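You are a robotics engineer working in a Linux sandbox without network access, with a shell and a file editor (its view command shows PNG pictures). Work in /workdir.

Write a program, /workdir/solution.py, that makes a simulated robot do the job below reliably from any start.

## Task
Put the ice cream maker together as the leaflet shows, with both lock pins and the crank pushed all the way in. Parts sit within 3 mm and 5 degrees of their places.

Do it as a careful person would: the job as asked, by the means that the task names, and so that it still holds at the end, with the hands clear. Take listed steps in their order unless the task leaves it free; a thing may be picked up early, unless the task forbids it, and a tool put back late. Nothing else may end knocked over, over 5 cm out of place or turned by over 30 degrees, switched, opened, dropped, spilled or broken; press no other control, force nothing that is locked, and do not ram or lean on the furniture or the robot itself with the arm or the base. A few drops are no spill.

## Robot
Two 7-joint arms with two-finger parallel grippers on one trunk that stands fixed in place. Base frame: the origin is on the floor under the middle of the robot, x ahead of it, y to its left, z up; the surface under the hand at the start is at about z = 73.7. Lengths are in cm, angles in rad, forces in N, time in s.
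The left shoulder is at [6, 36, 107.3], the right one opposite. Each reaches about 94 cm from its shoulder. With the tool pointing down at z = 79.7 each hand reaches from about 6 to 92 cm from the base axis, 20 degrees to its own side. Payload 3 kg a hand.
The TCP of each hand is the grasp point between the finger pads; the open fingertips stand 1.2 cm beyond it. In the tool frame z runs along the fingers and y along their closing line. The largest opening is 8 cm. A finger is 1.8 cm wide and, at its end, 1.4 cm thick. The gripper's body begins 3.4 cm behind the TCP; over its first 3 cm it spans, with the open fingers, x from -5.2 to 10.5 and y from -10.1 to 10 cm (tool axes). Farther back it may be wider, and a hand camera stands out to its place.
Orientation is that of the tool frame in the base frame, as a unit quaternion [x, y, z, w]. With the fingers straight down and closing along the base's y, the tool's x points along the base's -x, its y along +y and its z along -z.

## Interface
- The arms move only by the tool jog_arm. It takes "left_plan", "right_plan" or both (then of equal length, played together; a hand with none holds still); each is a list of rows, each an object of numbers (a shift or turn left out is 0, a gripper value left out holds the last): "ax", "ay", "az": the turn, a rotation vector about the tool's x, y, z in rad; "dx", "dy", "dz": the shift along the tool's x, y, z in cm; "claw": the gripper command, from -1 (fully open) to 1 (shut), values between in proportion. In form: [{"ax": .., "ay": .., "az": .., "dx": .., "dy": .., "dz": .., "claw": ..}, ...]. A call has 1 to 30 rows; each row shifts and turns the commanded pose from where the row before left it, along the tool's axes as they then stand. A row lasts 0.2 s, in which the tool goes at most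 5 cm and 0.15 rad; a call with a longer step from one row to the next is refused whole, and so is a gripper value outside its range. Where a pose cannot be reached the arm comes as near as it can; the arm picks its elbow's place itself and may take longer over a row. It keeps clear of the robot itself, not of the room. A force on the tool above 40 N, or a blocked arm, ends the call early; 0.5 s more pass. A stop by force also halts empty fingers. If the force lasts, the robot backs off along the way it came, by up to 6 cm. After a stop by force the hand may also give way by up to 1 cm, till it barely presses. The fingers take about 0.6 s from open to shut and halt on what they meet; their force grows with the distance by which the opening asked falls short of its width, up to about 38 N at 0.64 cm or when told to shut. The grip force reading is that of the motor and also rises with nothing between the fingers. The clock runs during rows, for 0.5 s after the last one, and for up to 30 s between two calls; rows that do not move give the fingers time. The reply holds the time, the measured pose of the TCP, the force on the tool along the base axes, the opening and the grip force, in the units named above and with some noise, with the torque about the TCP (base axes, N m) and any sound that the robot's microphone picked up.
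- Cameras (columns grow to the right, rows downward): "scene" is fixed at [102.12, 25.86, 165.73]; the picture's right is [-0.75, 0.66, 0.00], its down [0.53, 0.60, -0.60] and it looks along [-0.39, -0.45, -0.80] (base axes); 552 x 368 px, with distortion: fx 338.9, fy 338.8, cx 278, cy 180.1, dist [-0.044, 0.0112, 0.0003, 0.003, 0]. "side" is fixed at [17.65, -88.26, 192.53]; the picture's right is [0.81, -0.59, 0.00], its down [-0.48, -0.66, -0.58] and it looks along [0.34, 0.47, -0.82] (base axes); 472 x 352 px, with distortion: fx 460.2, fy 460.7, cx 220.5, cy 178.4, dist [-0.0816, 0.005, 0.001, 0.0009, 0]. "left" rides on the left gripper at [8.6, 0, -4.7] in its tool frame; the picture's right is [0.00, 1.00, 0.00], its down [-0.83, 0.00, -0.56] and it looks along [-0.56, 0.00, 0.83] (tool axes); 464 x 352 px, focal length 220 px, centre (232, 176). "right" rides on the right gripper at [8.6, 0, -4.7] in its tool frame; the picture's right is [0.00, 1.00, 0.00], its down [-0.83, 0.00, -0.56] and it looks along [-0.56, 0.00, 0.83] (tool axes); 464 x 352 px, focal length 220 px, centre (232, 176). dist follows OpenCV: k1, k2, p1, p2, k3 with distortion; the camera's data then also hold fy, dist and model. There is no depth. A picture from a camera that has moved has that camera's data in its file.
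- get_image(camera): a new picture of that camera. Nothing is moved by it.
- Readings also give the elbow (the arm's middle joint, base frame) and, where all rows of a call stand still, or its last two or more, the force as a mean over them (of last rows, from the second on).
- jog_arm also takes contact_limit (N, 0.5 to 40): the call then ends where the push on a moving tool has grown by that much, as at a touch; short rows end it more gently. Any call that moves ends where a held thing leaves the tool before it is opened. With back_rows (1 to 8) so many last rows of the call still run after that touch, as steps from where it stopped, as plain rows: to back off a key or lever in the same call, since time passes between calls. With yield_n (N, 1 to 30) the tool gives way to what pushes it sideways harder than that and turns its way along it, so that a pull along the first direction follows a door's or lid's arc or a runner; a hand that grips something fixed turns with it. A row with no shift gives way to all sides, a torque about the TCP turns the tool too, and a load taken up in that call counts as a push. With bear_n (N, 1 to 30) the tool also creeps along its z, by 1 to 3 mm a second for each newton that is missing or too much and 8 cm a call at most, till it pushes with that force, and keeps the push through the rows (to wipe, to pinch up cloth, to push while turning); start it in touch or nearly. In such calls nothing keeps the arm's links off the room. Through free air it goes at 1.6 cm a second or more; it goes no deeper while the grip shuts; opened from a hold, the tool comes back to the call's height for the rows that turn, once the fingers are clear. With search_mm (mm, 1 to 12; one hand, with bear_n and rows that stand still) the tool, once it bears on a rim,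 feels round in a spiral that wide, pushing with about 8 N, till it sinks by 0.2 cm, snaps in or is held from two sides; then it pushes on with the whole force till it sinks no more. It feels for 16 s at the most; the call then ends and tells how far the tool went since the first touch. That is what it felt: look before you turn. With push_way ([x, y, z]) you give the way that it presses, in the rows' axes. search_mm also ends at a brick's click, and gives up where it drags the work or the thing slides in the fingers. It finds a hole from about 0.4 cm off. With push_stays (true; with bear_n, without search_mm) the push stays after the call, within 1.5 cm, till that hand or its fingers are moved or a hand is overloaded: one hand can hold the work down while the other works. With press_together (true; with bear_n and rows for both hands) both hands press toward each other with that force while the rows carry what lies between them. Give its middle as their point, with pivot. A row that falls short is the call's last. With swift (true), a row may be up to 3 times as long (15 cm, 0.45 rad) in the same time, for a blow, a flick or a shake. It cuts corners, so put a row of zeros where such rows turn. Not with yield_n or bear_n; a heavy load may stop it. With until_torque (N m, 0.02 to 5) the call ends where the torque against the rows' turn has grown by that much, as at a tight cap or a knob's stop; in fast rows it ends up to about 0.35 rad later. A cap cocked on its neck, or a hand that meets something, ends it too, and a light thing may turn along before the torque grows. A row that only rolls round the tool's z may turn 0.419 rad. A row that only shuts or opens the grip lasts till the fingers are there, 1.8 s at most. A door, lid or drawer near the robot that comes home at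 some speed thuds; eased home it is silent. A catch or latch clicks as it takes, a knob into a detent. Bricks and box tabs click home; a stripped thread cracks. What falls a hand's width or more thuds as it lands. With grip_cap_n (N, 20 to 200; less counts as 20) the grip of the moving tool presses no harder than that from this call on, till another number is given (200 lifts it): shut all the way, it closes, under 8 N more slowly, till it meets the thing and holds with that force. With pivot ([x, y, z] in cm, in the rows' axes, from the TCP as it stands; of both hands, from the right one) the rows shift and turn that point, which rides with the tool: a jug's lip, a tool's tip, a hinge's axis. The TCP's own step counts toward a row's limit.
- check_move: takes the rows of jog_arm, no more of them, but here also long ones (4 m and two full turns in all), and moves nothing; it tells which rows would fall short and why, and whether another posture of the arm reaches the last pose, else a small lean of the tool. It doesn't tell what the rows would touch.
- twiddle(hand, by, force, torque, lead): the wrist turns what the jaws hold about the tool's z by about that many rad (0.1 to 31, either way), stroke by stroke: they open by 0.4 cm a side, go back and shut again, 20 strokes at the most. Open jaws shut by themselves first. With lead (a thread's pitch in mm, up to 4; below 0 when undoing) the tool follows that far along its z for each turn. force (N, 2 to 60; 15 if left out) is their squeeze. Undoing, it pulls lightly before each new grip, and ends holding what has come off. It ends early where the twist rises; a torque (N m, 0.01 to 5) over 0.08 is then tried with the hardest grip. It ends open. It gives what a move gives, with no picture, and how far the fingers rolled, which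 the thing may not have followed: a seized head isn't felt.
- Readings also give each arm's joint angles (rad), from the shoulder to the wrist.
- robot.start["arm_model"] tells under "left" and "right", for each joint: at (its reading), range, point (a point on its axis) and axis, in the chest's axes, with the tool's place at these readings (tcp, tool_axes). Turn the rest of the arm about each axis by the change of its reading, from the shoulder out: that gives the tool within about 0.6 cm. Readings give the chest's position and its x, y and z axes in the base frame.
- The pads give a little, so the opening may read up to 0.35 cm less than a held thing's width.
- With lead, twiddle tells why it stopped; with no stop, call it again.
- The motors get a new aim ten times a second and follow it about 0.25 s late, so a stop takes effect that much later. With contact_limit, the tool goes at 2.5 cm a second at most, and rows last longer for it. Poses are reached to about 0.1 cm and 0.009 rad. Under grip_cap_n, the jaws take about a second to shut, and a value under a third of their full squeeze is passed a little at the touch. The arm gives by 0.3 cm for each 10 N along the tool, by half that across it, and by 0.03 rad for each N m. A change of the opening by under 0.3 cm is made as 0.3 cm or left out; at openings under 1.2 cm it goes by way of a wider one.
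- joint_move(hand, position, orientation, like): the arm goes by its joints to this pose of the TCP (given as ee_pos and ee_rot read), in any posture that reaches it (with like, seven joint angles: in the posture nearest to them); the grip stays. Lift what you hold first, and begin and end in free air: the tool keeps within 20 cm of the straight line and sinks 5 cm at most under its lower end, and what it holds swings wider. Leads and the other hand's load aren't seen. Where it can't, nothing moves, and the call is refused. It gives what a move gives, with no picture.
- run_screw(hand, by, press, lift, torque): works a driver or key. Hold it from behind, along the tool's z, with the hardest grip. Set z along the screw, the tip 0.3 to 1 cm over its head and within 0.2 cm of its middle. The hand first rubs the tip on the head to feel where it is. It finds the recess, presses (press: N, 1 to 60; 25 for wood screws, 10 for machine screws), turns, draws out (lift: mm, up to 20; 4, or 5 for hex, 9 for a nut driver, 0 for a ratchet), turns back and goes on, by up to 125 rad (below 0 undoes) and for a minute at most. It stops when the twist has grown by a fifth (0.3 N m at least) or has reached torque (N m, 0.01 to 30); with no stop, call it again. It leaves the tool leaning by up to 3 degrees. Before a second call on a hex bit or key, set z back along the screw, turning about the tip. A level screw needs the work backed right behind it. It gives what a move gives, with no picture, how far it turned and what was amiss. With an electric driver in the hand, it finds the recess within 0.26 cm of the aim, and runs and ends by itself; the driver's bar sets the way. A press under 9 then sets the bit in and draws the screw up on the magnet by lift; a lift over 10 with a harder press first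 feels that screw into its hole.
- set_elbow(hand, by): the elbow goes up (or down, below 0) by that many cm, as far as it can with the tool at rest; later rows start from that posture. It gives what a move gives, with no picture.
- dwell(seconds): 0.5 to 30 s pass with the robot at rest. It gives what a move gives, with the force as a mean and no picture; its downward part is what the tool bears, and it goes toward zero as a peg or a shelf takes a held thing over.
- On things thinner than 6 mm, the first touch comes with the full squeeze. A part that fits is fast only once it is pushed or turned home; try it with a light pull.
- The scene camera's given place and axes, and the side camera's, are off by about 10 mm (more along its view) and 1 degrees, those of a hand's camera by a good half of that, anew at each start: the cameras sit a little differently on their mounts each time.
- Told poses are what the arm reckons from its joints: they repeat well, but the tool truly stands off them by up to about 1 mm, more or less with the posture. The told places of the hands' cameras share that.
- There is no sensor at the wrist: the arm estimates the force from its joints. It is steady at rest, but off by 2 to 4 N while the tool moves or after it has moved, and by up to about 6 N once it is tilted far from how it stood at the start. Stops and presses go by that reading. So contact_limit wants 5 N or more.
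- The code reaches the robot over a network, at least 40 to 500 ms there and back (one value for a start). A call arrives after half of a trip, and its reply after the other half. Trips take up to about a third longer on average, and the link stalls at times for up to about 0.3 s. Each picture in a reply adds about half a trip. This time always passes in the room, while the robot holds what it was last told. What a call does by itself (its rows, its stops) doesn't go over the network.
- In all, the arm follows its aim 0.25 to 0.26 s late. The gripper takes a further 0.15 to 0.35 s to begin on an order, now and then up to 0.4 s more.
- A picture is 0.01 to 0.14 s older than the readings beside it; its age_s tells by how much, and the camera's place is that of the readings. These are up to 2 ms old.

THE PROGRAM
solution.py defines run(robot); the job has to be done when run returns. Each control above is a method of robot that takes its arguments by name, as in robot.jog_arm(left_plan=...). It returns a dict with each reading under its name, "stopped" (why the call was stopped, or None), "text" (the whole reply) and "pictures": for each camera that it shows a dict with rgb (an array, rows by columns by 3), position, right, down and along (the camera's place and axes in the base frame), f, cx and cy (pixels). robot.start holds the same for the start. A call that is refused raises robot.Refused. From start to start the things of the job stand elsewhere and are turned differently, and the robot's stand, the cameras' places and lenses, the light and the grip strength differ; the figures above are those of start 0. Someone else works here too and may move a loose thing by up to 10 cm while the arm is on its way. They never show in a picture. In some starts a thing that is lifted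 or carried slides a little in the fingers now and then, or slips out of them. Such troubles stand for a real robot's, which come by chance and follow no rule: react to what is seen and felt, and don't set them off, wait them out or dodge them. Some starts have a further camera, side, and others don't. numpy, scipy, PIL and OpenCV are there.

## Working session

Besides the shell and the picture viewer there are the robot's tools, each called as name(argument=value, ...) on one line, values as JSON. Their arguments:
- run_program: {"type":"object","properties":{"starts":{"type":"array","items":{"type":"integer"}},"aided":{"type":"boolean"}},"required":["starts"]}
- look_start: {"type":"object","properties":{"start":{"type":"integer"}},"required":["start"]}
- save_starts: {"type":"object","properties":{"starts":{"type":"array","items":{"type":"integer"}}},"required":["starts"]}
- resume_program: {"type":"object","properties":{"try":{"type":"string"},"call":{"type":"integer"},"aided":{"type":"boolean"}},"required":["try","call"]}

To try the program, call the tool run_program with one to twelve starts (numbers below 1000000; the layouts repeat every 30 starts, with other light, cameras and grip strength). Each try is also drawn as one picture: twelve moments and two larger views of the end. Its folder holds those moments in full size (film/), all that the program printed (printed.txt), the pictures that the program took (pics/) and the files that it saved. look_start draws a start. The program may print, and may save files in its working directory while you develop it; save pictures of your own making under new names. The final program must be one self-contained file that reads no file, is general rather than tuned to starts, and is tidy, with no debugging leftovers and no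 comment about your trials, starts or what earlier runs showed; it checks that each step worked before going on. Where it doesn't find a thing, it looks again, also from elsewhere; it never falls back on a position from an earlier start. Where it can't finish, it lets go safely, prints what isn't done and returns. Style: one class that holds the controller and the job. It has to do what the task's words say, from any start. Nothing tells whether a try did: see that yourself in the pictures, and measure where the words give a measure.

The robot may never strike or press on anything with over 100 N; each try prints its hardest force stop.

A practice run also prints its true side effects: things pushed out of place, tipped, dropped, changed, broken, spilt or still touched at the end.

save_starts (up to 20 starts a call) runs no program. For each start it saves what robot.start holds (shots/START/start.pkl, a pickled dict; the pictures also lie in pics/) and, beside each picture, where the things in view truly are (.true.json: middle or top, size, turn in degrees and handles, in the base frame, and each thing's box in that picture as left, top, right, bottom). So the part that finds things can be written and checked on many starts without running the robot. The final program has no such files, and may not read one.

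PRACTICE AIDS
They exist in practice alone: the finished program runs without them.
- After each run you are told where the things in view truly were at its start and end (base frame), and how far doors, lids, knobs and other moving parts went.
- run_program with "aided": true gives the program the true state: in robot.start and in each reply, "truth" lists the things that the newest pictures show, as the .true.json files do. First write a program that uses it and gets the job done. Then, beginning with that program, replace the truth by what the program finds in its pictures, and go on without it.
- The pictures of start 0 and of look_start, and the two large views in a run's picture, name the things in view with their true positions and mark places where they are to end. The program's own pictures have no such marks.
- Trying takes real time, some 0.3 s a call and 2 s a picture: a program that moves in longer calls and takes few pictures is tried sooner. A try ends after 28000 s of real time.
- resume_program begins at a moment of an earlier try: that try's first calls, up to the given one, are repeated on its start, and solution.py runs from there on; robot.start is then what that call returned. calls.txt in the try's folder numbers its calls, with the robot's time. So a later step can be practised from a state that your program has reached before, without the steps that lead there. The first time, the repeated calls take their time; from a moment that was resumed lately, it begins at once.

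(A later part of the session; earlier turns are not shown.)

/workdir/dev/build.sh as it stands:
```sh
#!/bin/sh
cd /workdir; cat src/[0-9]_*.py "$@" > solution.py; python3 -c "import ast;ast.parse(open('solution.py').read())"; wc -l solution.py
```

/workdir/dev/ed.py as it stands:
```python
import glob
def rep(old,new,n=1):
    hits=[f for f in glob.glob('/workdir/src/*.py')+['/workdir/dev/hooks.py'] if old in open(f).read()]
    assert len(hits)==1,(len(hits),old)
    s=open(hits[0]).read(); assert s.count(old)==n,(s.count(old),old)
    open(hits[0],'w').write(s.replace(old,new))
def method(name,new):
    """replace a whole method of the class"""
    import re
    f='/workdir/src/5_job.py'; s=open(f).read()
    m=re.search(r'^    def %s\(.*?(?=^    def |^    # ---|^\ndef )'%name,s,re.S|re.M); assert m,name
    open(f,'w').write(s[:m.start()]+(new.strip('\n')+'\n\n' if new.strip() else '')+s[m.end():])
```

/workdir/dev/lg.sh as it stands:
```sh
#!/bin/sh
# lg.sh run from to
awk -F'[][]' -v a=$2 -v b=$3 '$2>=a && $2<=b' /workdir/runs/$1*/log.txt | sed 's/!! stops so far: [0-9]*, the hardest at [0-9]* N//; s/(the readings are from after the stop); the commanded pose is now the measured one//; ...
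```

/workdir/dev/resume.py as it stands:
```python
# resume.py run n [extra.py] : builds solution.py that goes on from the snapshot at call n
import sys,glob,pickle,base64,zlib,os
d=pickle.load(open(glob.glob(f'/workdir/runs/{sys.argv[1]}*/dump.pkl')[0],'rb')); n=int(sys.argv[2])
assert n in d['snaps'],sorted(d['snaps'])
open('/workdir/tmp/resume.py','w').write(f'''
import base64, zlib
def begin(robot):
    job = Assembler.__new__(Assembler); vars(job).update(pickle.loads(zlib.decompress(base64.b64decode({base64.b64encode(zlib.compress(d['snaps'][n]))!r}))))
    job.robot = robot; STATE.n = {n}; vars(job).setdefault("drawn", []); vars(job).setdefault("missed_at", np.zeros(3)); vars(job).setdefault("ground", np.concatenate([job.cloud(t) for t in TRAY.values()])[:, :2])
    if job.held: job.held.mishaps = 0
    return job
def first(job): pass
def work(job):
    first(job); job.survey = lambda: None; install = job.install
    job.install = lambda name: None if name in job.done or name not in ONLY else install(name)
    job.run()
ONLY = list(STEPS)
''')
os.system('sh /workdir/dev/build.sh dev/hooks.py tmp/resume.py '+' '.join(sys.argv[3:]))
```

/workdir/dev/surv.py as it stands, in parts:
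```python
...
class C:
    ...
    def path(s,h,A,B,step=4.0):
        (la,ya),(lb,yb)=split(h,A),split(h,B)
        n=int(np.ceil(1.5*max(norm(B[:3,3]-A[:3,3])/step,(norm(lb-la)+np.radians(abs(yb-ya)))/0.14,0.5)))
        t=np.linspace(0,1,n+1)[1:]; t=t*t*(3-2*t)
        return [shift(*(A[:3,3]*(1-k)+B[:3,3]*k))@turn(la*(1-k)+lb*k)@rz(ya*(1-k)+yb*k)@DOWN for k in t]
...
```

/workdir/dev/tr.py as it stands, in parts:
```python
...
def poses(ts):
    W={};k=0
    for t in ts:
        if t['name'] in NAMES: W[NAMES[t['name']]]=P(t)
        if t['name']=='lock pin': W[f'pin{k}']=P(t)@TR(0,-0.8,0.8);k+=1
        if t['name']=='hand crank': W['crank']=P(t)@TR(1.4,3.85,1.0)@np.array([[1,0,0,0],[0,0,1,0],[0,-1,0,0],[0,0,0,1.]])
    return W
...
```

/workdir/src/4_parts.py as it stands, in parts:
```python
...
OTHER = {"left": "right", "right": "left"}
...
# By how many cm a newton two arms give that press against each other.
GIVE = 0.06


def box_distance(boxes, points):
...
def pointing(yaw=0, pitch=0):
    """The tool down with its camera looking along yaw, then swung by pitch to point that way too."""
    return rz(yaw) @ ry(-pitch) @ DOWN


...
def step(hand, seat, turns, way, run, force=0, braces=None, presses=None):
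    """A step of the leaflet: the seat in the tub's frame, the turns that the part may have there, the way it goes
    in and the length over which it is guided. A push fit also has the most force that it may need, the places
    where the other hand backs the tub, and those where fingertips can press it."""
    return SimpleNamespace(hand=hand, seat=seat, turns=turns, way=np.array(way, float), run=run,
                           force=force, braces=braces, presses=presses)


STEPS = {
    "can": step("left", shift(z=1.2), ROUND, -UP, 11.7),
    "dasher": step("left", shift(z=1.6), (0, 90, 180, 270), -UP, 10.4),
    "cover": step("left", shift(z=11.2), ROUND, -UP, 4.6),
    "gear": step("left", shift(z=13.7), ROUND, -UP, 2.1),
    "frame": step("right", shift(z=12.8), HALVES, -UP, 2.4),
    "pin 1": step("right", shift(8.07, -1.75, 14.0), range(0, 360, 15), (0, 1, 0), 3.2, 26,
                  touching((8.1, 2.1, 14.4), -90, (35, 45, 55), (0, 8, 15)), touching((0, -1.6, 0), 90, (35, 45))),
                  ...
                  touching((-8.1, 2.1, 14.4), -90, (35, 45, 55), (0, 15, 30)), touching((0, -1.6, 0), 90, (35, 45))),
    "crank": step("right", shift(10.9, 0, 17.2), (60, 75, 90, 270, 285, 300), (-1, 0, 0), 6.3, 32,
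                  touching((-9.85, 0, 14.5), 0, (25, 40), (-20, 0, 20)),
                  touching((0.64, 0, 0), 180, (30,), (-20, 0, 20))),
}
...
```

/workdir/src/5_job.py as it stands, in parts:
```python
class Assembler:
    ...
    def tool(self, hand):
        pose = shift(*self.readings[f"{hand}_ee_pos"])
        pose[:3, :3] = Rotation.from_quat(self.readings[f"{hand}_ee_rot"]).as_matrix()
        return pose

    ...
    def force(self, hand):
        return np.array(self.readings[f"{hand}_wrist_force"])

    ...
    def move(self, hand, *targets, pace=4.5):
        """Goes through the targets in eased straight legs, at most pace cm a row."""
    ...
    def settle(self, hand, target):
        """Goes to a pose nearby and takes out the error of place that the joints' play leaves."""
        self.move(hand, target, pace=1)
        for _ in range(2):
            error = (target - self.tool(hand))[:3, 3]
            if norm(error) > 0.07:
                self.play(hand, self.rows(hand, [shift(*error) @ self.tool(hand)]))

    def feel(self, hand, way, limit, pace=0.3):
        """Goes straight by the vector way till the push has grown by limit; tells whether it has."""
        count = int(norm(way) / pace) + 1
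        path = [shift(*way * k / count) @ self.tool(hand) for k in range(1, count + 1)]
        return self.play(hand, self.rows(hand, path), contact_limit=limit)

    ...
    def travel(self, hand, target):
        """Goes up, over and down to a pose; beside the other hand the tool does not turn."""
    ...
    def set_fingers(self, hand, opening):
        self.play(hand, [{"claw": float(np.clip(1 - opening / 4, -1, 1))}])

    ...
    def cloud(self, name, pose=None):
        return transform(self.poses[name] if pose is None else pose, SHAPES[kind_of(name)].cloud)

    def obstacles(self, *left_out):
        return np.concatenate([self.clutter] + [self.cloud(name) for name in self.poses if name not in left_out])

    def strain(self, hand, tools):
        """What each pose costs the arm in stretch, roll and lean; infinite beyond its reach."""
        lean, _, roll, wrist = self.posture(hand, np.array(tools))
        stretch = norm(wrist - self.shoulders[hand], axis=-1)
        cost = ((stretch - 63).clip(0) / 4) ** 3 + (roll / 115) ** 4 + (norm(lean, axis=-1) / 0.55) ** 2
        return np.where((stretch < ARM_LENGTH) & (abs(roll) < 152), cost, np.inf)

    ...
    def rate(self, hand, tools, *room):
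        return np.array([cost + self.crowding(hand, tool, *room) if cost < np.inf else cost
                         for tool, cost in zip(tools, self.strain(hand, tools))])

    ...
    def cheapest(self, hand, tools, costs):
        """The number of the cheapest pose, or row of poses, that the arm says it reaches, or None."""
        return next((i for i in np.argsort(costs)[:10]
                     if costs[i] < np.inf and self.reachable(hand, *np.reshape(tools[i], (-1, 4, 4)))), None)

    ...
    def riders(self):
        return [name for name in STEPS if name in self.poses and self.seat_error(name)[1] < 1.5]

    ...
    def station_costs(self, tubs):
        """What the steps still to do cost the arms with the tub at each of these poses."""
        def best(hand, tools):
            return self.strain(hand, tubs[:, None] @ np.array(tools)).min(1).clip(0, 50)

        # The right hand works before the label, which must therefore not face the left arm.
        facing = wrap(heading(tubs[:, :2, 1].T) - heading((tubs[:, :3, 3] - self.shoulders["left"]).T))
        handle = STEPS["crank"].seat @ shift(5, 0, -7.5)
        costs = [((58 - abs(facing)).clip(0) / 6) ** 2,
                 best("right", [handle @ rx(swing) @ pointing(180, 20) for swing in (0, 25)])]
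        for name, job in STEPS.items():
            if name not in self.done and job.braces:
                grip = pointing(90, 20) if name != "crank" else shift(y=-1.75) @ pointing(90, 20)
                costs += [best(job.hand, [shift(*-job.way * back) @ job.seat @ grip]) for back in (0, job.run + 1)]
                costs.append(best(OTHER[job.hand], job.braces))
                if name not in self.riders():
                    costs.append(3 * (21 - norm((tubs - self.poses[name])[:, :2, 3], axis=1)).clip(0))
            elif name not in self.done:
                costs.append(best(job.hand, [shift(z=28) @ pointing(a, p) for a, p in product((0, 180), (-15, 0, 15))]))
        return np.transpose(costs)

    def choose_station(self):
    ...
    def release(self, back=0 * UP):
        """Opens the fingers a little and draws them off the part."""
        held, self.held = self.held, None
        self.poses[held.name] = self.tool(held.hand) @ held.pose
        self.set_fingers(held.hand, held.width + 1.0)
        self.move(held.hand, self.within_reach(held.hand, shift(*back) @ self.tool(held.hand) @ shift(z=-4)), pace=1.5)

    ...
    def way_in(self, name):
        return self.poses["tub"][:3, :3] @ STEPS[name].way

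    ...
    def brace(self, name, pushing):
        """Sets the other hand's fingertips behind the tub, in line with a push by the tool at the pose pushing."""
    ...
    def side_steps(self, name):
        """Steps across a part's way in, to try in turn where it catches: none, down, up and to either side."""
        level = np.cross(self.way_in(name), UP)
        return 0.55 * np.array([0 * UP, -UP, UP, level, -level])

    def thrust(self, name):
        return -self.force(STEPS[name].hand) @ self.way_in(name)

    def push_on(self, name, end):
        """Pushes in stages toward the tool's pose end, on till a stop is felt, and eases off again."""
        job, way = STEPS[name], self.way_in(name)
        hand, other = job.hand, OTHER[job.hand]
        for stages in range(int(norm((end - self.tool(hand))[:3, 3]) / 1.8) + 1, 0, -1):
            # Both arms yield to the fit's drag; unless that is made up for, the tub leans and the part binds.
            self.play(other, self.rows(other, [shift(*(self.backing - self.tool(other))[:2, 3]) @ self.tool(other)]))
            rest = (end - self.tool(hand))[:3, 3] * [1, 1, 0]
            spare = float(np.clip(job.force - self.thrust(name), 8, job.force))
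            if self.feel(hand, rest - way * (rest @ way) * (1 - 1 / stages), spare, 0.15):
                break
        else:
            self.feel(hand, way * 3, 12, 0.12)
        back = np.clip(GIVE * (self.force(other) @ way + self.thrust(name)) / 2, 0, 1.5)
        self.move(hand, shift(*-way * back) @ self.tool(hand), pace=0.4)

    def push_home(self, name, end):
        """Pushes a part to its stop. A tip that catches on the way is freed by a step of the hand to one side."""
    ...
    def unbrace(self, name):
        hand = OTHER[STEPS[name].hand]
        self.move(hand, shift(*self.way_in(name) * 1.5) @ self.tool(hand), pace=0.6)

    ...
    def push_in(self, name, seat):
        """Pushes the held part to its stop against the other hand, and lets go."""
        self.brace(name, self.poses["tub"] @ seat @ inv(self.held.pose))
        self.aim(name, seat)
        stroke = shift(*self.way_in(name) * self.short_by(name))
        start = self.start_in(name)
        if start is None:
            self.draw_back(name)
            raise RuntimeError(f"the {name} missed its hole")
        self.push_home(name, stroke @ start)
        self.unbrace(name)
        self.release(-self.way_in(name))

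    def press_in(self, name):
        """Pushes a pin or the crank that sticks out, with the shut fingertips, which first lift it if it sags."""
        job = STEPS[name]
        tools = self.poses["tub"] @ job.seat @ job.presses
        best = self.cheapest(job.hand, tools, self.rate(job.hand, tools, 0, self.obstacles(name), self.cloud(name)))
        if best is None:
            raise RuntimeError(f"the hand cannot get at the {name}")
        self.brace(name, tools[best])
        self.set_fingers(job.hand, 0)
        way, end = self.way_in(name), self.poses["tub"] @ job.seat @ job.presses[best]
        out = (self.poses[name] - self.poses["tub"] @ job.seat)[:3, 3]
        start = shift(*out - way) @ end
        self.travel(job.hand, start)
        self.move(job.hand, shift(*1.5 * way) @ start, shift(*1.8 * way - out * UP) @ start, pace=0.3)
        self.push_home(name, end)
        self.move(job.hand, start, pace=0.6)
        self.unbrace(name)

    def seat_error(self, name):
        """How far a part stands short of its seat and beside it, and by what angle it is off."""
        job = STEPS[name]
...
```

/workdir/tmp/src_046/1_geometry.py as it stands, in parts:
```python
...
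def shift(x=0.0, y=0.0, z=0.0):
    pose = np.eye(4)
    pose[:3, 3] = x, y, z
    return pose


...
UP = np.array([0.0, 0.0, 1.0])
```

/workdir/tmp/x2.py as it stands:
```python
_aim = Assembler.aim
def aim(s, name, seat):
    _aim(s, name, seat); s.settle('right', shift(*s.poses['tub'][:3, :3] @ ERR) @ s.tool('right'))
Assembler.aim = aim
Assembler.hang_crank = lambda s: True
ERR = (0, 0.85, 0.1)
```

```bash
cd /workdir; sh dev/lg.sh 055_start310 303 375 230
```

```text
[303] ATTEMPT pin 1 t=611.8
[303] SEAT
[305] . r push_in>brace>park>travel>move 7 t 614.6 [ 72.98 -24.39 98.06] F [ 1. -0. 0.] w 1.46 34.6 j 0.3 
[307] . l push_in>brace>set_fingers 1 t 616.4 [ 37.82 41.84 112.42] F [-0. 1. -1.] w 0.0 26.5 j 0.2 
[308] . l push_in>brace>travel>move 30 t 623.1 [72.95 8.51 98.82] F [2. 3. 0.] w 0.0 26.3 j 0.4 
[309] . l push_in>brace>travel>move 5 t 624.8 [73.43 8.08 92.32] F [0. 3. 1.] w 0.0 26.9 j 0.4 
[310] refit ok framed tub n=1 v=1 share 0.49 moved 0.11 err [ 0.03 0.07 -0.05] yaw -0.4 tilt 0.0/0 short 18.91
[311] . l push_in>brace>move 3 t 626.8 [73.09 7.48 89.5 ] F [1. 2. 1.] w 0.0 26.6 j 0.4 
[312] . l push_in>brace>settle>move 2 t 627.9 [72.56 6.69 89.41] F [1. 4. 0.] w 0.0 26.3 j 0.4 
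[313] . r push_in>aim>travel>move 25 t 633.6 [69.32 -4.99 92.54] F [ 3. -2. 3.] w 1.46 34.2 j 0.6 
[314] held pin n=10 v=1 share 0.29 moved 0.15 err [ 0.05 -0.25 0.53] yaw -2.4 tilt 14.9/15 inhand [-1.15 -0.01 1.21] short 4.72 askew 0
[315] . r push_in>aim>move 3 t 635.6 [63.02 -0.47 94.44] F [ 1. -1. -1.] w 1.46 34.3 j 0.7 
[316] held pin n=10 v=1 share 0.23 moved 0.02 err [-0.02 -0.15 0.38] yaw -2.3 tilt 14.9/15 inhand [-1.14 -0.01 1.24] short 4.69 askew 1
[316] refit ok framed tub n=1 v=2 share 0.45 moved 0.05 err [ 0.03 0.03 -0.08] yaw -0.2 tilt 0.0/0 short 4.68
[317] . r push_in>aim>move 5 t 638.3 [66.59 -2.18 89.47] F [ 0. -1. 0.] w 1.46 33.8 j 0.6 
[318] held pin n=10 v=1 share 0.28 moved 0.13 err [ 0.02 -0.22 0.5 ] yaw -2.4 tilt 15.3/14 inhand [-1.14 -0. 1.2 ] short 4.02 askew 1
[319] . r push_in>aim>settle>move 1 t 639.6 [66.84 -1.94 89.43] F [ 0. -1. -0.] w 1.46 34.2 j 0.6 
[320] . r push_in>start_in>settle>move 1 t 640.6 [66.84 -1.95 89.43] F [ 0. -0. -1.] w 1.46 33.6 j 0.6 Fo [0. 3. 0.] [72.55, 6.69, 89.41] 
[321] . r push_in>start_in>feel 26 t 645.0 [67.56 -1.13 89.46] F [ 1. -1. -1.] w 1.46 33.7 j 0.6 {'cl': 15.6} Fo [2. 4. 1.] [72.81, 7.18, 89.48] !! stopped in row 19 (right hand): the force on the tool changed by as much as was as
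[322] held pin n=10 v=1 share 0.26 moved 0.22 err [-0.05 -0.27 0.45] yaw -2.1 tilt 15.0/13 inhand [-1.1 0.02 1.23] short 2.63 askew 1
[322] refit ok framed tub n=1 v=1 share 0.44 moved 0.22 err [-0.05 -0.03 -0.07] yaw -1.1 tilt 0.0/0 short 3.07
[323] . r push_in>start_in>move 4 t 647.2 [66.77 -1.89 89.44] F [ 1. -1. 0.] w 1.46 34.1 j 0.6 Fo [2. 4. 2.] [72.81, 7.17, 89.48] 
[324] . l push_in>start_in>move 2 t 648.4 [72.63 6.74 89.51] F [4. 7. 0.] w 0.0 26.3 j 0.4 Fo [ 1. -1. 0.] [66.77, -1.87, 89.44] 
[325] . r push_in>start_in>settle>move 1 t 649.4 [66.77 -1.93 88.88] F [ 1. -1. 1.] w 1.46 33.7 j 0.6 Fo [4. 7. 1.] [72.62, 6.73, 89.51] 
[326] . r push_in>start_in>settle 1 t 650.3 [66.88 -1.97 88.87] F [-0. 0. 0.] w 1.46 33.9 j 0.6 Fo [3. 7. 1.] [72.58, 6.77, 89.47] 
[327] . r push_in>start_in>feel 26 t 653.7 [67.41 -1.42 88.93] F [ 1. -3. 0.] w 1.46 34.1 j 0.6 {'cl': 15.6} Fo [2. 5. 0.] [72.62, 6.9, 89.51] !! stopped in row 14 (right hand): the force on the tool changed by as much as was aske
[328] held pin n=10 v=1 share 0.27 moved 0.03 err [ 0.01 -0.22 0.38] yaw -2.9 tilt 14.9/13 inhand [-1.07 0.01 1.25] short 2.97 askew 2
[328] refit ok framed tub n=1 v=1 share 0.50 moved 0.27 err [-0.02 0.03 -0.09] yaw 1.0 tilt 0.0/0 short 3.33
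[329] . r push_in>start_in>move 3 t 655.7 [66.75 -1.85 88.81] F [ 1. -2. 0.] w 1.46 34.0 j 0.6 Fo [2. 4. 0.] [72.61, 6.9, 89.49] 
[330] . l push_in>start_in>move 1 t 656.6 [72.68 6.88 89.42] F [3. 6. 0.] w 0.0 26.5 j 0.4 Fo [ 1. -2. 0.] [66.77, -1.83, 88.82] 
[331] . r push_in>start_in>settle>move 2 t 657.7 [66.86 -1.94 90.01] F [ 2. -2. -0.] w 1.46 34.1 j 0.6 Fo [3. 6. 0.] [72.68, 6.87, 89.41] 
[332] . r push_in>start_in>feel 26 t 662.2 [67.5 -1.08 90. ] F [ 0. -2. 0.] w 1.46 33.9 j 0.6 {'cl': 15.6} Fo [ 2. 4. -1.] [72.79, 7.21, 89.53] !! stopped in row 19 (right hand): the force on the tool changed by as much as was ask
[333] held pin n=10 v=1 share 0.39 moved 0.14 err [0.21 0.26 0. ] yaw -1.9 tilt 15.6/11 inhand [-1.48 0. 1.66] short 2.16 askew 4
[333] refit ok framed tub n=1 v=1 share 0.41 moved 0.43 err [-0.06 -0.07 -0.06] yaw -1.1 tilt 0.0/0 short 2.59
[334] . l push_in>push_home>push_on 1 t 663.8 [72.74 7.02 89.58] F [ 5. 10. 0.] w 0.0 26.1 j 0.4 Fo [-2. -4. 0.] [67.39, -1.22, 89.97] 
[335] . r push_in>push_home>push_on>feel 10 t 666.5 [68.01 -0.73 89.96] F [-10. -22. 3.] w 1.46 33.8 j 0.6 {'cl': 21.77508734215577} Fo [ 8. 15. 0.] [72.97, 7.48, 89.63] 
[336] . l push_in>push_home>push_on 1 t 667.4 [72.89 7.4 89.73] F [15. 26. 0.] w 0.0 26.4 j 0.4 Fo [-11. -22. 4.] [68.06, -0.76, 89.99] 
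[337] . r push_in>push_home>push_on>feel 14 t 671.0 [68.95 1.36 90.02] F [-1. -4. 1.] w 0.0 26.4 j 0.6 {'cl': 8.0} Fo [ 1. 4. -0.] [72.44, 6.51, 89.66] !! heard: thud | stopped in row 14 (right hand): the held thing left the tool;
[337] PRINT pin 1: the pin 1 slipped out of the fingers
[339] . l <lambda>>recover>move 7 t 674.9 [72.47 6.56 98.53] F [1. 2. 1.] w 0.0 26.3 j 0.4 
[340] . r <lambda>>recover>move 6 t 676.8 [68.96 1.4 97.49] F [ 2. -2. -2.] w 0.0 26.0 j 0.6 
[341] . l recover>park>travel>move 30 t 683.5 [ 45.15 39.37 109.53] F [1. 1. 0.] w 0.0 26.0 j 0.2 
[342] . l recover>park>travel>move 10 t 686.2 [ 38.05 42.08 112.4 ] F [ 1. -0. 1.] w 0.0 26.5 j 0.2 
[343] . r recover>park>travel>move 20 t 691.0 [ 37.91 -41.97 112.51] F [-0. -1. 1.] w 0.0 26.3 j 0.3 
[344] . r locate>look_at>travel>move 20 t 695.7 [ 59.62 7.23 103.25] F [ 3. -1. -0.] w 0.0 26.5 j 0.8 
[346] . r locate>look_at>travel>move 13 t 699.4 [ 62.05 3.96 103.37] F [ 2. -1. 0.] w 0.0 25.7 j 0.9 
[347] refit ok framed tub n=1 v=2 share 0.51 moved 0.59 err [-0.01 0.06 -0.14] yaw 0.5 tilt 0.0/0
[347] ATTEMPT pin 1 t=699.4
[347] SLIDE [64.69 7.86] -36 -> [63.19 21.36] -50 [0.4 1.6 0.4 0.4 1.6 0.6 0.6 0.5 1.6 0. 0.4 0.5 0.6 0. ]
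[348] . r slide_tub>park>travel>move 19 t 704.8 [ 38.13 -42.05 112.52] F [ 2. -1. -1.] w 0.0 26.4 j 0.4 
[349] UNWIND right [-0.717, -0.822, 0.426, 2.587, 0.314, 1.34, -0.494] [-0.143, -0.742, -0.033, 2.599, -0.026, 1.285, -0.161] []
[351] . l arrange_tub>slide_tub>take_hold>set_fingers 1 t 708.4 [ 38.07 42.12 112.48] F [1. 1. 0.] w 6.03 0.1 j 0.2 
[352] . l slide_tub>take_hold>travel>move 14 t 711.9 [57.37 13.11 97.35] F [0. 2. 0.] w 6.03 0.0 j 0.6 
[353] refit ok framed tub n=1 v=1 share 0.49 moved 0.11 err [ 0.05 -0.01 -0.08] yaw 0.5 tilt 0.0/0
[354] . l arrange_tub>slide_tub>take_hold>move 2 t 713.5 [57.57 13.01 92.51] F [-0. 1. 0.] w 6.03 0.0 j 0.7 
[355] refit ok framed tub n=1 v=1 share 0.51 moved 0.11 err [-0.02 0.07 -0.03] yaw 0.6 tilt 0.0/0
[356] . l slide_tub>take_hold>settle>move 1 t 715.0 [57.54 13.21 92.61] F [-0. 1. -0.] w 6.03 0.0 j 0.7 
[357] . l arrange_tub>slide_tub>take_hold>settle 1 t 715.9 [57.49 13.09 92.61] F [ 0. 2. -0.] w 6.03 0.1 j 0.7 
[358] . l arrange_tub>slide_tub>take_hold>creep 15 t 719.6 [57.5 13.12 88.55] F [ 0. 0. -0.] w 6.03 0.0 j 0.6 {'cl': 7} 
[359] . l arrange_tub>slide_tub>take_hold>set_fingers 1 t 721.5 [57.49 13.12 88.54] F [ 0. 0. -0.] w 3.65 33.7 j 0.6 
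[360] . l arrange_tub>slide_tub 30 t 728.2 [57.54 27.99 88.58] F [-0. -6. 1.] w 3.65 33.8 j 0.6 
[361] . l arrange_tub>slide_tub>set_fingers 1 t 729.9 [57.54 27.98 88.58] F [-1. 1. 1.] w 6.05 0.1 j 0.6 
[362] . l slide_tub>locate>look_at>travel>move 8 t 732.4 [ 59.44 24.55 103.3 ] F [1. 2. 0.] w 6.05 0.0 j 0.7 
[364] . l slide_tub>locate>look_at>travel>move 13 t 736.0 [ 58.13 20.08 103.38] F [0. 2. 0.] w 6.05 0.1 j 0.6 
[365] refit ok framed tub n=1 v=2 share 0.46 moved 0.15 err [ 0.08 0.04 -0.14] yaw -0.1 tilt 0.0/0
[366] . l locate>look_at>park>travel>move 12 t 740.0 [ 38.01 42.07 112.54] F [ 1. 0. -0.] w 6.05 0.1 j 0.2 
[367] . r locate>look_at>travel>move 19 t 744.5 [66.04 1.88 97.47] F [ 2. -2. 1.] w 0.0 25.9 j 0.3 
[369] . r locate>look_at>travel>move 13 t 748.2 [67.43 -0.1 97.55] F [-0. 0. 2.] w 0.0 26.0 j 0.4 
[370] refit FAIL pin n=1 v=2 share 0.06 moved 0.43 err [ 1.32 9.96 -1.11] yaw 169.8 tilt 0.1/163
[370] refit ok pin n=10 v=2 share 0.49 moved 0.11 err [ 0.01 0.01 -0.3 ] yaw 177.5 tilt 0.7/163
[371] . r locate>look_at>travel>move 15 t 752.9 [63.92 -7.84 97.46] F [ 2. 0. -1.] w 0.0 26.3 j 0.3 
[373] . r locate>look_at>travel>move 13 t 756.6 [ 65.12 -10.25 97.52] F [ 1. -3. -1.] w 0.0 26.0 j 0.4 
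[374] refit ok pin n=1 v=2 share 0.48 moved 0.06 err [ 0.03 0.07 -0.3 ] yaw 176.5 tilt 1.3/163
[375] grip pin 1 right [ 0. -1.5 0.62] lean [11. 1. -0.] roll 30 strain 0.1
```

```bash
cd /workdir; cat tmp/pushes.py; python3 tmp/pushes.py pin | tail -90 | cut -c1-170
```

```text
import glob,re,sys,numpy as np
want=sys.argv[1]
for d in sorted(glob.glob('runs/04[2-9]_*')+glob.glob('runs/05*_*')):
    try: L=open(d+'/log.txt').read().split('\n')
    except: continue
    cur=None; out=[]; p0=None
    for l in L:
        m=re.search(r'ATTEMPT (.*) t=',l)
        if m: cur=m.group(1)
        if cur is None or not cur.startswith(want): continue
        m=re.search(r'\. r (\S+) (\d+) t \S+ \[(.*?)\] F \[(.*?)\]',l)
        if m:
            p=np.array(m.group(3).split(),float); F=np.array(m.group(4).split(),float); w=m.group(1)
            if 'aim>settle' in w or 'press_in>travel' in w: p0=p
            if w.endswith(('start_in>feel','feel_round','push_on>feel')) and p0 is not None:
                tag='R' if 'round' in w else 's' if 'start_in' in w else 'P' if 'press' in w else 'p'
                out.append(f"{tag}{np.linalg.norm((p-p0)[:2]):.1f}/{np.linalg.norm(F[:2]):.0f}{'!' if 'stopped' in l else ''}")
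        m=re.search(r'INSPECT \S+( \d)? (\w+) \[ *(\S+)',l)
        if m: out.append(f'[{m.group(3)}]')
    print(d[5:],' '.join(out[:16]))
042_start310 s0.6/1! R1.6/1! s1.7/4! s0.7/1! R1.6/1! s1.2/2! s2.1/7 [-0.02] s2.1/8 [-0.03]
042_start311 s2.1/4 [-0.02] s2.1/4 [-0.04]
042_start320 s2.1/5 [-0.04] s2.0/5 [-0.22]
042_start331 s2.0/5 [-0.02] s2.3/5 [-0.09]
042_start335 s2.2/4 [-0.01] s2.2/6 [-0.01]
042_start347 s2.4/5 [-0.03] s2.3/7 [-0.02]
042_start348 s2.0/7 [0.] s2.1/5 [-0.04]
042_start350 s2.1/4 [-0.02] s2.1/5 [-0.01]
043_start351 s2.2/5 [-0.11] s1.7/3! R5.0/3! [-0.1]
043_start352 s2.1/6 [-0.01] s2.1/7 [-0.02]
043_start353 s2.2/8 [-0.03] s2.0/11 [-0.02]
043_start354 s2.1/7 [-0.01] s2.1/4 [-0.04]
043_start355 s1.9/8 [-0.03] s2.2/8 [0.04]
043_start356 s2.0/9 [-0.] s2.0/8 [0.04]
043_start357 s2.0/6 [-0.1] s2.1/8 [0.02]
043_start358 s1.9/5 [-0.01] s2.4/5 [-0.09]
044_start359 s2.2/4 [-0.04] s2.1/6 [-0.11]
044_start360 s2.0/5 [-0.02] s2.0/6 [0.07]
044_start362 s2.1/5 [0.] s2.0/7 [-0.1]
044_start363 s2.1/4 [-0.04] s2.1/8 [-0.09]
044_start364 s2.1/6 [0.] s2.1/5 [-0.05]
044_start366 s2.1/6 [-0.04] s2.1/7 [-0.12]
044_start367 s2.1/6 [-0.02] s2.1/4 [-0.04]
044_start368 s2.1/5 [-0.04] s2.0/8 [-0.04]
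045_start369 s2.1/4 [-0.03] s2.1/4 [-0.09]
045_start372 s2.1/5 [-0.03] s1.9/7 [0.08]
045_start373 s2.0/10 [-0.02] s2.0/6 [-0.06]
045_start374 s2.1/3 [-0.04] s2.0/4 [-0.03]
045_start375 s2.1/3 [-0.01] s2.0/8 [-0.05]
045_start376 s2.0/4 [-0.04] s2.0/4 [-0.01]
045_start379 s2.1/4 [-0.02] s2.1/5 [-0.05]
045_start380 s2.2/6 [-0.04] s2.1/2 [0.01]
046_start383 s2.1/7 [-0.01] s2.1/6 [-0.11]
046_start387 s2.3/5 [-0.15] s2.1/6 [-0.03]
046_start392 s2.0/6 [-0.01] s2.1/4 [-0.11]
046_start398 s2.2/4 [-0.02] s2.3/5 [-0.12]
046_start400 s2.0/5 [-0.03] s2.0/6 [-0.12]
046_start405 s2.0/11 [-0.02] s2.1/7 [-0.03]
046_start410 s2.0/9 [-0.02] s2.1/7 [0.02]
046_start416 s2.0/4 [-0.09] s2.1/5 [-0.02]
047_start392 
048_start392 
049_start383 
050_start383 
051_start392 
052_start392 
053_start392 
054_start392 
055_start310 s1.1/1! s0.8/3! s1.1/2! p1.7/24 p3.9/4! s2.5/6 p3.6/7 p4.2/3! [-0.02]
```

```bash
cd /workdir; diff tmp/src_046/5_job.py src/5_job.py | grep '^<' | cut -c3-
```

```text
    def feel_round(self, hand, way, force):
        """Bears along the direction way and circles, so that the held part sinks into a hole nearby."""
        self.readings = self.robot.jog_arm(**{f"{hand}_plan": [{"dz": 0.0}] * 10}, bear_n=force, search_mm=5,
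                                           push_way=(way @ self.tool(hand)[:3, :3]).tolist())
            self.feel_round(hand, -UP, 12)
    def push_home(self, name, end):
        """Pushes in stages to the tool's place end, on till the stop is felt, and eases off again."""
        hand, other = STEPS[name].hand, OTHER[STEPS[name].hand]
        way = self.way_in(name)
        for stages in range(int(norm(end - self.tool(hand)[:3, 3]) / 1.8) + 1, 0, -1):
            rest = (end - self.tool(hand)[:3, 3]) * [1, 1, 0]
            if self.feel(hand, rest - way * (rest @ way) * (1 - 1 / stages), 20, 0.15):
        back = np.clip(GIVE * (self.force(other) - self.force(hand)) @ way / 2, 0, 1.5)
        """Gets the held part's tip into its hole. A tight fit feels like a rim; only a harder push tells them apart."""
        way, start, share = self.way_in(name), self.tool(hand), held.share
        blocked = self.feel(hand, way * (1.6 + GIVE * 0.7 * job.force), 0.7 * job.force, 0.1)
        if blocked:
            self.feel_round(hand, way, job.force)
            # Both hands give way at a stop, which leaves the tub leaning.
            depth = (self.tool(hand) - start - self.tool(OTHER[hand]) + self.backing)[:3, 3] @ way - 0.4
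            self.settle(hand, shift(*depth * way) @ start)
            blocked = depth < 1.4 and self.feel(hand, way * (1.6 - depth + GIVE * job.force), job.force, 0.1)
        self.see_held()
        askew = between((self.tool(hand) @ held.pose)[:3, :3] @ job.way, way) > 12 or held.share < 0.5 * share
        if blocked or askew or self.short_by(name) > job.run - 0.8:
            held.fetched = askew
            self.move(hand, shift(*-way) @ start, pace=0.5)
            raise RuntimeError(f"the {name} missed its hole")
        end = self.tool(self.held.hand)[:3, 3] + self.way_in(name) * self.short_by(name)
        self.start_in(name)
        self.push_home(name, end)
        """Pushes a pin or the crank that sticks out, with the shut fingertips."""
        job, short = STEPS[name], self.seat_error(name)[0]
        start = self.poses["tub"] @ shift(*-job.way * (short + 1)) @ job.seat @ job.presses[best]
        self.push_home(name, start[:3, 3] + self.way_in(name) * (short + 1))
```

```bash
cd /workdir; cat > tmp/e.py <<'EOF'
import sys; sys.path.insert(0,'dev')
from ed import *
method('push_on', '''    def push_on(self, name, end):
        """Pushes in stages toward the tool's pose end, on till a stop is felt, and eases off again."""
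        job, way = STEPS[name], self.way_in(name)
        hand, other, most = job.hand, OTHER[job.hand], job.force if self.held else HARDEST_PUSH
        for stages in range(int(norm((end - self.tool(hand))[:3, 3]) / 1.8) + 1, 0, -1):
            # Both arms yield to the fit's drag; unless that is made up for, the tub leans and the part binds.
            if self.thrust(name) > most or self.feel(other, (self.backing - self.tool(other))[:3, 3] * [1, 1, 0], 20):
                break
            rest = (end - self.tool(hand))[:3, 3] * [1, 1, 0]
            spare = float(np.clip(most - self.thrust(name), 8, most))
            if self.feel(hand, rest - way * (rest @ way) * (1 - 1 / stages), spare, 0.15):
                break
        else:
            self.feel(hand, way * 3, 12, 0.12)
        back = np.clip(GIVE * (self.force(other) @ way + self.thrust(name)) / 2, 0, 1.5)
        self.feel(hand, -way * back, 20)
''')
method('push_home', '''    def push_home(self, name, end):
        """Pushes a part to its stop. A tip that catches on the way is freed by a step of the hand to one side."""
        hand, other, way = STEPS[name].hand, OTHER[STEPS[name].hand], self.way_in(name)
        self.push_on(name, end)
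        for aside in -self.side_steps(name):
            rest = (end - self.tool(hand) + self.tool(other) - self.backing)[:3, 3] @ way
            if rest < 1:
                return
            self.settle(hand, shift(*aside - (rest + 0.3) * way) @ end)
            self.move(other, self.backing, pace=0.5)
            self.push_on(name, shift(*aside) @ end)
''')
rep('''        self.push_home(name, stroke @ start)
        self.unbrace(name)
        self.release(-self.way_in(name))
''','''        try:
            self.push_home(name, stroke @ start)
            self.unbrace(name)
        finally:
            self.release(-self.way_in(name))
''')
method('press_in', '''    def press_in(self, name):
        """Pushes a pin or the crank that sticks out, with the shut fingertips, which first lift it if it sags."""
        job = STEPS[name]
        ends = self.poses["tub"] @ job.seat @ job.presses
        starts = shift(*-self.way_in(name) * (self.seat_error(name)[0] + 1)) @ ends
        costs = self.rate(job.hand, ends, 0, self.obstacles(name), self.cloud(name)) + self.strain(job.hand, starts)
        best = self.cheapest(job.hand, list(zip(starts, ends)), costs)
        if best is None:
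            raise RuntimeError(f"the hand cannot get at the {name}")
        self.brace(name, ends[best])
        self.set_fingers(job.hand, 0)
        way, end = self.way_in(name), self.poses["tub"] @ job.seat @ job.presses[best]
        out = (self.poses[name] - self.poses["tub"] @ job.seat)[:3, 3]
        start = shift(*out - way) @ end
        self.travel(job.hand, start)
        self.move(job.hand, shift(*1.5 * way) @ start, shift(*1.8 * way - out * UP) @ start, pace=0.3)
        self.push_home(name, end)
        self.move(job.hand, start, pace=0.6)
        self.unbrace(name)
''')
rep('''                grip = pointing(90, 20) if name != "crank" else shift(y=-1.75) @ pointing(90, 20)
                costs += [best(job.hand, [shift(*-job.way * back) @ job.seat @ grip]) for back in (0, job.run + 1)]
                costs.append(best(OTHER[job.hand], job.braces))
                if name not in self.riders():
                    costs.append(3 * (21 - norm((tubs - self.poses[name])[:, :2, 3], axis=1)).clip(0))
''','''                grip = pointing(90, 20) if name != "crank" else shift(y=-1.75) @ pointing(90, 20)
                costs += [best(job.hand, [shift(*-job.way * back) @ job.seat @ grip]) for back in (0, job.run + 1)]
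                costs.append(best(OTHER[job.hand], job.braces))
                if name in self.riders():
                    out = shift(*-job.way * (self.seat_error(name)[0] + 1))
                    costs.append(best(job.hand, out @ job.seat @ job.presses))
                else:
                    costs.append(3 * (21 - norm((tubs - self.poses[name])[:, :2, 3], axis=1)).clip(0))
''')
rep('''GIVE = 0.06
''','''GIVE = 0.06
HARDEST_PUSH = 32
''')
rep('(0, 1, 0), 3.2, 26,','(0, 1, 0), 3.2, 22,',2)
rep('(-1, 0, 0), 6.3, 32,','(-1, 0, 0), 6.3, HARDEST_PUSH,')
rep('180, (30,), (-20, 0, 20)','180, (18, 30), (-20, 0, 20)')
rep('''A push fit also has the most force that it may need, the places
    where''','''A push fit also has the most force that its grip bears, the places
    where''')
EOF
python3 tmp/e.py; python3 dev/resume.py 046_start392 363 tmp/x2.py; awk 'length>120' src/*.py
```

```text
1718 solution.py
```

resume_program(try="046_start392", call=363, aided=true)

```text
start 392: the program ran to its end; ended at 1314 s after 180 calls; force stops 0; side effects: none; picture: runs/056_start392/film.png
truly, at the start (base frame, cm): ice cream tub middle [76.1, -14.1, 81.7], turned -180.0 degrees; cream can middle [72.7, 19.9, 80.1], turned 171.0 degrees; dasher middle [72.0, 8.3, 81.8], turned -108.0 degrees; can cover middle [89.5, 15.3, 76.0], turned -108.0 degrees; drive gear middle [85.8, 3.9, 75.3], turned -108.0 degrees; gear frame middle [73.7, -48.9, 77.6], turned 63.0 degrees; lock pin middle [57.6, -34.0, 75.5], turned -104.0 degrees; lock pin middle [56.2, -39.8, 75.5], turned -104.0 degrees; hand crank middle [59.7, -45.6, 75.7], turned -104.0 degrees; gear tray middle [64.0, -44.3, 74.9], turned -104.0 degrees
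truly, at the end (base frame, cm): ice cream tub middle [65.9, -4.9, 81.7], turned -54.0 degrees; cream can middle [66.0, -5.0, 80.7], turned 175.0 degrees; can cover middle [66.0, -5.0, 86.6], turned 108.0 degrees; drive gear middle [65.9, -5.0, 88.4], turned -100.0 degrees; gear frame middle [65.9, -4.9, 89.8], turned -54.0 degrees; lock pin middle [60.4, 1.2, 88.1], turned -54.0 degrees; lock pin middle [69.8, -12.0, 88.1], turned -54.0 degrees; hand crank middle [85.9, -10.2, 75.0], turned -138.0 degrees
[404] crank: the right arm was stopped: stopped in row 5 (right hand): the held thing left the tool; the commanded pose is now the measured one
[464] crank: no hand could get at the crank
[476] crank: no hand could get at the crank
[489] crank: no hand could get at the crank
[501] crank: no hand could get at the crank
[514] crank: no hand could get at the crank
[526] crank: no hand could get at the crank
[539] crank: no hand could get at the crank
[539] Stopped: the crank could not be fitted. Not done: crank
END can [0.1 0. -1. ] 0; cov [0.1 0. 4.9] 0; gea [0.1 -0.1 6.7] 0; fra [0. 0. 8.1] 0; pin [-8.2 -0.9 6.4] 14; pin [8. -1.  6.4] 9; cra [16. 13.1 -6.7] 2
cpu 208 pics 51 done 7 MB 370
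```

```bash
cd /workdir; sh dev/lg.sh 056_start392 381 412 250; sh dev/lg.sh 056_start392 440 466 200 | grep -v '^\[[0-9]*\] \. '
```

```text
[381] held crank n=9 v=1 share 0.48 moved 0.05 err [-0.02 -0.01 0.03] yaw 0.3 tilt 89.9/1 inhand [-1.69 0.29 1.13] short 6.08 askew 2
[381] refit ok framed tub n=1 v=1 share 0.26 moved 0.14 err [-0.05 0.04 -0.09] yaw 0.9 tilt 0.0/0 short 6.16
[382] . r push_in>start_in>move 3 t 860.6 [ 78.63 -18.07 92.05] F [-1. 2. -1.] w 0.77 26.7 j 0.8 Fo [-2. 2. 4.] [54.14, -2.42, 89.14] 
[383] . l push_in>start_in>move 1 t 861.8 [54.31 -2.51 89.28] F [-1. -0. 3.] w 0.0 21.1 j 0.4 Fo [-1. 2. -2.] [78.64, -18.06, 92.1] 
[384] . r push_in>start_in>settle>move 1 t 862.9 [ 78.77 -18.36 91.6 ] F [-0. 2. -2.] w 0.77 27.1 j 0.8 Fo [-1. -0. 3.] [54.32, -2.49, 89.28] 
[385] . r push_in>start_in>feel 28 t 868.1 [ 77.9 -18.24 91.91] F [ 6. -3. -3.] w 0.77 27.4 j 0.8 {'cl': 19.2} Fo [0. 0. 3.] [54.12, -2.44, 89.17] !! stopped in row 21 (right hand): the force on the tool changed by as much as was asked; the commanded
[386] held crank n=9 v=1 share 0.51 moved 0.02 err [-0.02 -0.02 -0. ] yaw 0.3 tilt 89.3/1 inhand [-1.69 0.29 1.11] short 6.08 askew 2
[386] refit ok framed tub n=1 v=1 share 0.27 moved 0.15 err [-0.05 0.03 -0.12] yaw 0.3 tilt 0.0/0 short 6.16
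[387] . r push_in>start_in>move 3 t 870.8 [ 78.58 -18.1 91.53] F [-2. 0. 0.] w 0.77 26.4 j 0.8 Fo [1. 0. 3.] [54.09, -2.41, 89.18] 
[388] . l push_in>start_in>move 1 t 872.1 [54.34 -2.47 89.26] F [0. 1. 2.] w 0.0 21.6 j 0.4 Fo [-2. 1. 0.] [78.58, -18.11, 91.52] 
[389] . r push_in>start_in>settle>move 2 t 873.4 [ 78.83 -18.34 92.63] F [-0. 2. -3.] w 0.77 27.0 j 0.8 Fo [0. 1. 2.] [54.31, -2.5, 89.25] 
[390] . r push_in>start_in>feel 28 t 879.4 [ 77.61 -18.08 93.05] F [ 6. 1. -1.] w 0.77 26.7 j 0.8 {'cl': 19.2} Fo [-2. -0. 2.] [53.92, -2.36, 89.05] !! stopped in row 25 (right hand): the force on the tool changed by as much as was asked; the command
[391] held crank n=9 v=1 share 0.50 moved 0.03 err [-0. -0.02 -0.08] yaw -0.1 tilt 89.1/1 inhand [-1.72 0.28 1.11] short 5.76 askew 2
[391] refit FAIL framed tub n=1 v=1 share 0.20 moved 0.32 err [-0.03 0.1 -0.13] yaw -3.0 tilt 0.0/1 short 5.76
[392] . l push_in>push_home>push_on>feel 2 t 882.0 [54.18 -2.46 89.07] F [-5. 3. 3.] w 0.0 21.6 j 0.4 {'cl': 20} Fo [ 8. -0. -2.] [77.68, -18.19, 93.04] 
[393] . r push_in>push_home>push_on>feel 11 t 885.2 [ 76.86 -17.26 93.12] F [12. -4. -4.] w 1.19 27.5 j 0.8 {'cl': 25.26426976714187} Fo [-11. 5. 2.] [53.94, -2.49, 88.99] 
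[394] . l push_in>push_home>push_on>feel 2 t 886.6 [54.24 -2.55 89. ] F [-13. 4. 2.] w 0.0 20.5 j 0.4 {'cl': 20} Fo [12. -5. -4.] [76.83, -17.27, 93.07] 
[395] . r push_in>push_home>push_on>feel 11 t 889.8 [ 75.51 -16.35 92.96] F [11. -5. -4.] w 1.82 27.1 j 0.8 {'cl': 19.542018752268582} Fo [-13. 1. 2.] [54.21, -2.72, 88.98] 
[396] . l push_in>push_home>push_on>feel 1 t 890.9 [54.29 -2.54 89.02] F [-14. -0. 3.] w 0.0 21.6 j 0.4 {'cl': 20} Fo [10. -6. -4.] [75.49, -16.36, 92.97] 
[397] . r push_in>push_home>push_on>feel 10 t 893.9 [ 74.22 -15.7 93.02] F [13. -5. -4.] w 2.2 27.1 j 0.8 {'cl': 20.113034703683596} Fo [-14. 0. 2.] [54.29, -2.51, 88.99] 
[398] . l push_in>push_home>push_on>feel 1 t 895.1 [54.3 -2.51 88.99] F [-14. 0. 2.] w 0.0 21.6 j 0.4 {'cl': 20} Fo [13. -5. -4.] [74.23, -15.69, 93.02] 
[399] . r push_in>push_home>push_on>feel 11 t 898.2 [ 73. -14.96 93. ] F [16. -4. -4.] w 2.59 27.4 j 0.8 {'cl': 18.443307486728305} Fo [-16. 1. 2.] [54.2, -2.53, 88.95] 
[400] . r push_in>push_home>push_on>feel 25 t 904.2 [ 70.53 -13.57 92.99] F [20. -2. -2.] w 3.46 26.8 j 0.8 {'cl': 12} Fo [-24. 2. 0.] [53.94, -2.61, 88.76] 
[401] . r push_in>push_home>push_on>feel 4 t 906.0 [ 71.42 -14.04 92.92] F [15. -2. -3.] w 3.25 27.1 j 0.8 {'cl': 20} Fo [-17. 1. 1.] [54.2, -2.58, 88.92] 
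[402] . l push_in>unbrace>move 4 t 907.9 [53.26 -1.62 88.7 ] F [-6. -1. -4.] w 0.0 20.9 j 0.4 Fo [11. -2. -0.] [71.3, -13.89, 93.03] 
[402] release short -1.75
[403] . r push_in>release>set_fingers 1 t 909.2 [ 71.29 -13.9 93.02] F [11. -3. -0.] w 2.66 27.1 j 0.8 Fo [-6. -0. -4.] [53.25, -1.6, 88.7] 
[404] . r push_in>release>move 5 t 911.1 [ 71.3 -14.61 96.76] F [-1. 1. -1.] w 0.73 2.2 j 0.9 Fo [ 1. -1. 2.] [53.59, -1.54, 89.09] !! stopped in row 5 (right hand): the held thing left the tool; the commanded pose is now the measured one
[404] PRINT crank: the right arm was stopped: stopped in row 5 (right hand): the held thing left the tool; the commanded pose is now the measured one
[405] . dwell ['heard: thud, thud']
[406] . l <lambda>>recover>move 6 t 915.2 [53.6 -1.6 96.9] F [ 0. -0. 2.] w 0.0 21.0 j 0.7 
[407] . r <lambda>>recover>move 1 t 916.4 [ 71.3 -14.64 97.08] F [ 0. 0. -2.] w 1.78 0.0 j 0.9 
[408] . l recover>park>travel>move 20 t 921.3 [ 37.87 42. 112.19] F [0. 0. 2.] w 0.0 21.6 j 0.4 
[409] . r recover>park>travel>move 17 t 925.8 [ 37.98 -41.97 112.01] F [-1. 2. 0.] w 1.78 0.0 j 0.6 
[410] UNWIND right [-0.885, -0.895, 0.552, 2.594, 0.429, 1.379, -0.602] [-0.136, -0.749, -0.04, 2.616, -0.028, 1.269, -0.152] []
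[411] . r locate>look_at>travel>move 15 t 932.2 [ 58.66 -8.11 102.78] F [-0. -0. 1.] w 1.78 0.1 j 0.4 
[440] refit FAIL crank n=1 v=2 share 0.05 moved 0.21 err [-17.8 -2.51 17.26] yaw 82.1 tilt 89.2/2
[440] refit FAIL crank n=372 v=2 share 0.15 moved 0.12 err [-3.07 -2.32 0.53] yaw 178.0 tilt 91.3/2
[458] refit ok crank n=372 v=10 share 0.31 moved 0.99 err [-0.04 0.03 0. ] yaw 0.1 tilt 92.1/2
[462] refit ok crank n=1 v=2 share 0.50 moved 0.06 err [-0.07 0. 0.03] yaw 0.2 tilt 92.0/2
[464] UNWIND right [-0.733, -0.822, 0.435, 2.601, 0.328, 1.328, -0.515] [-0.152, -0.742, -0.037, 2.616, -0.019, 1.265, -0.176] []
[464] grip crank None
[464] PRINT crank: no hand could get at the crank
```

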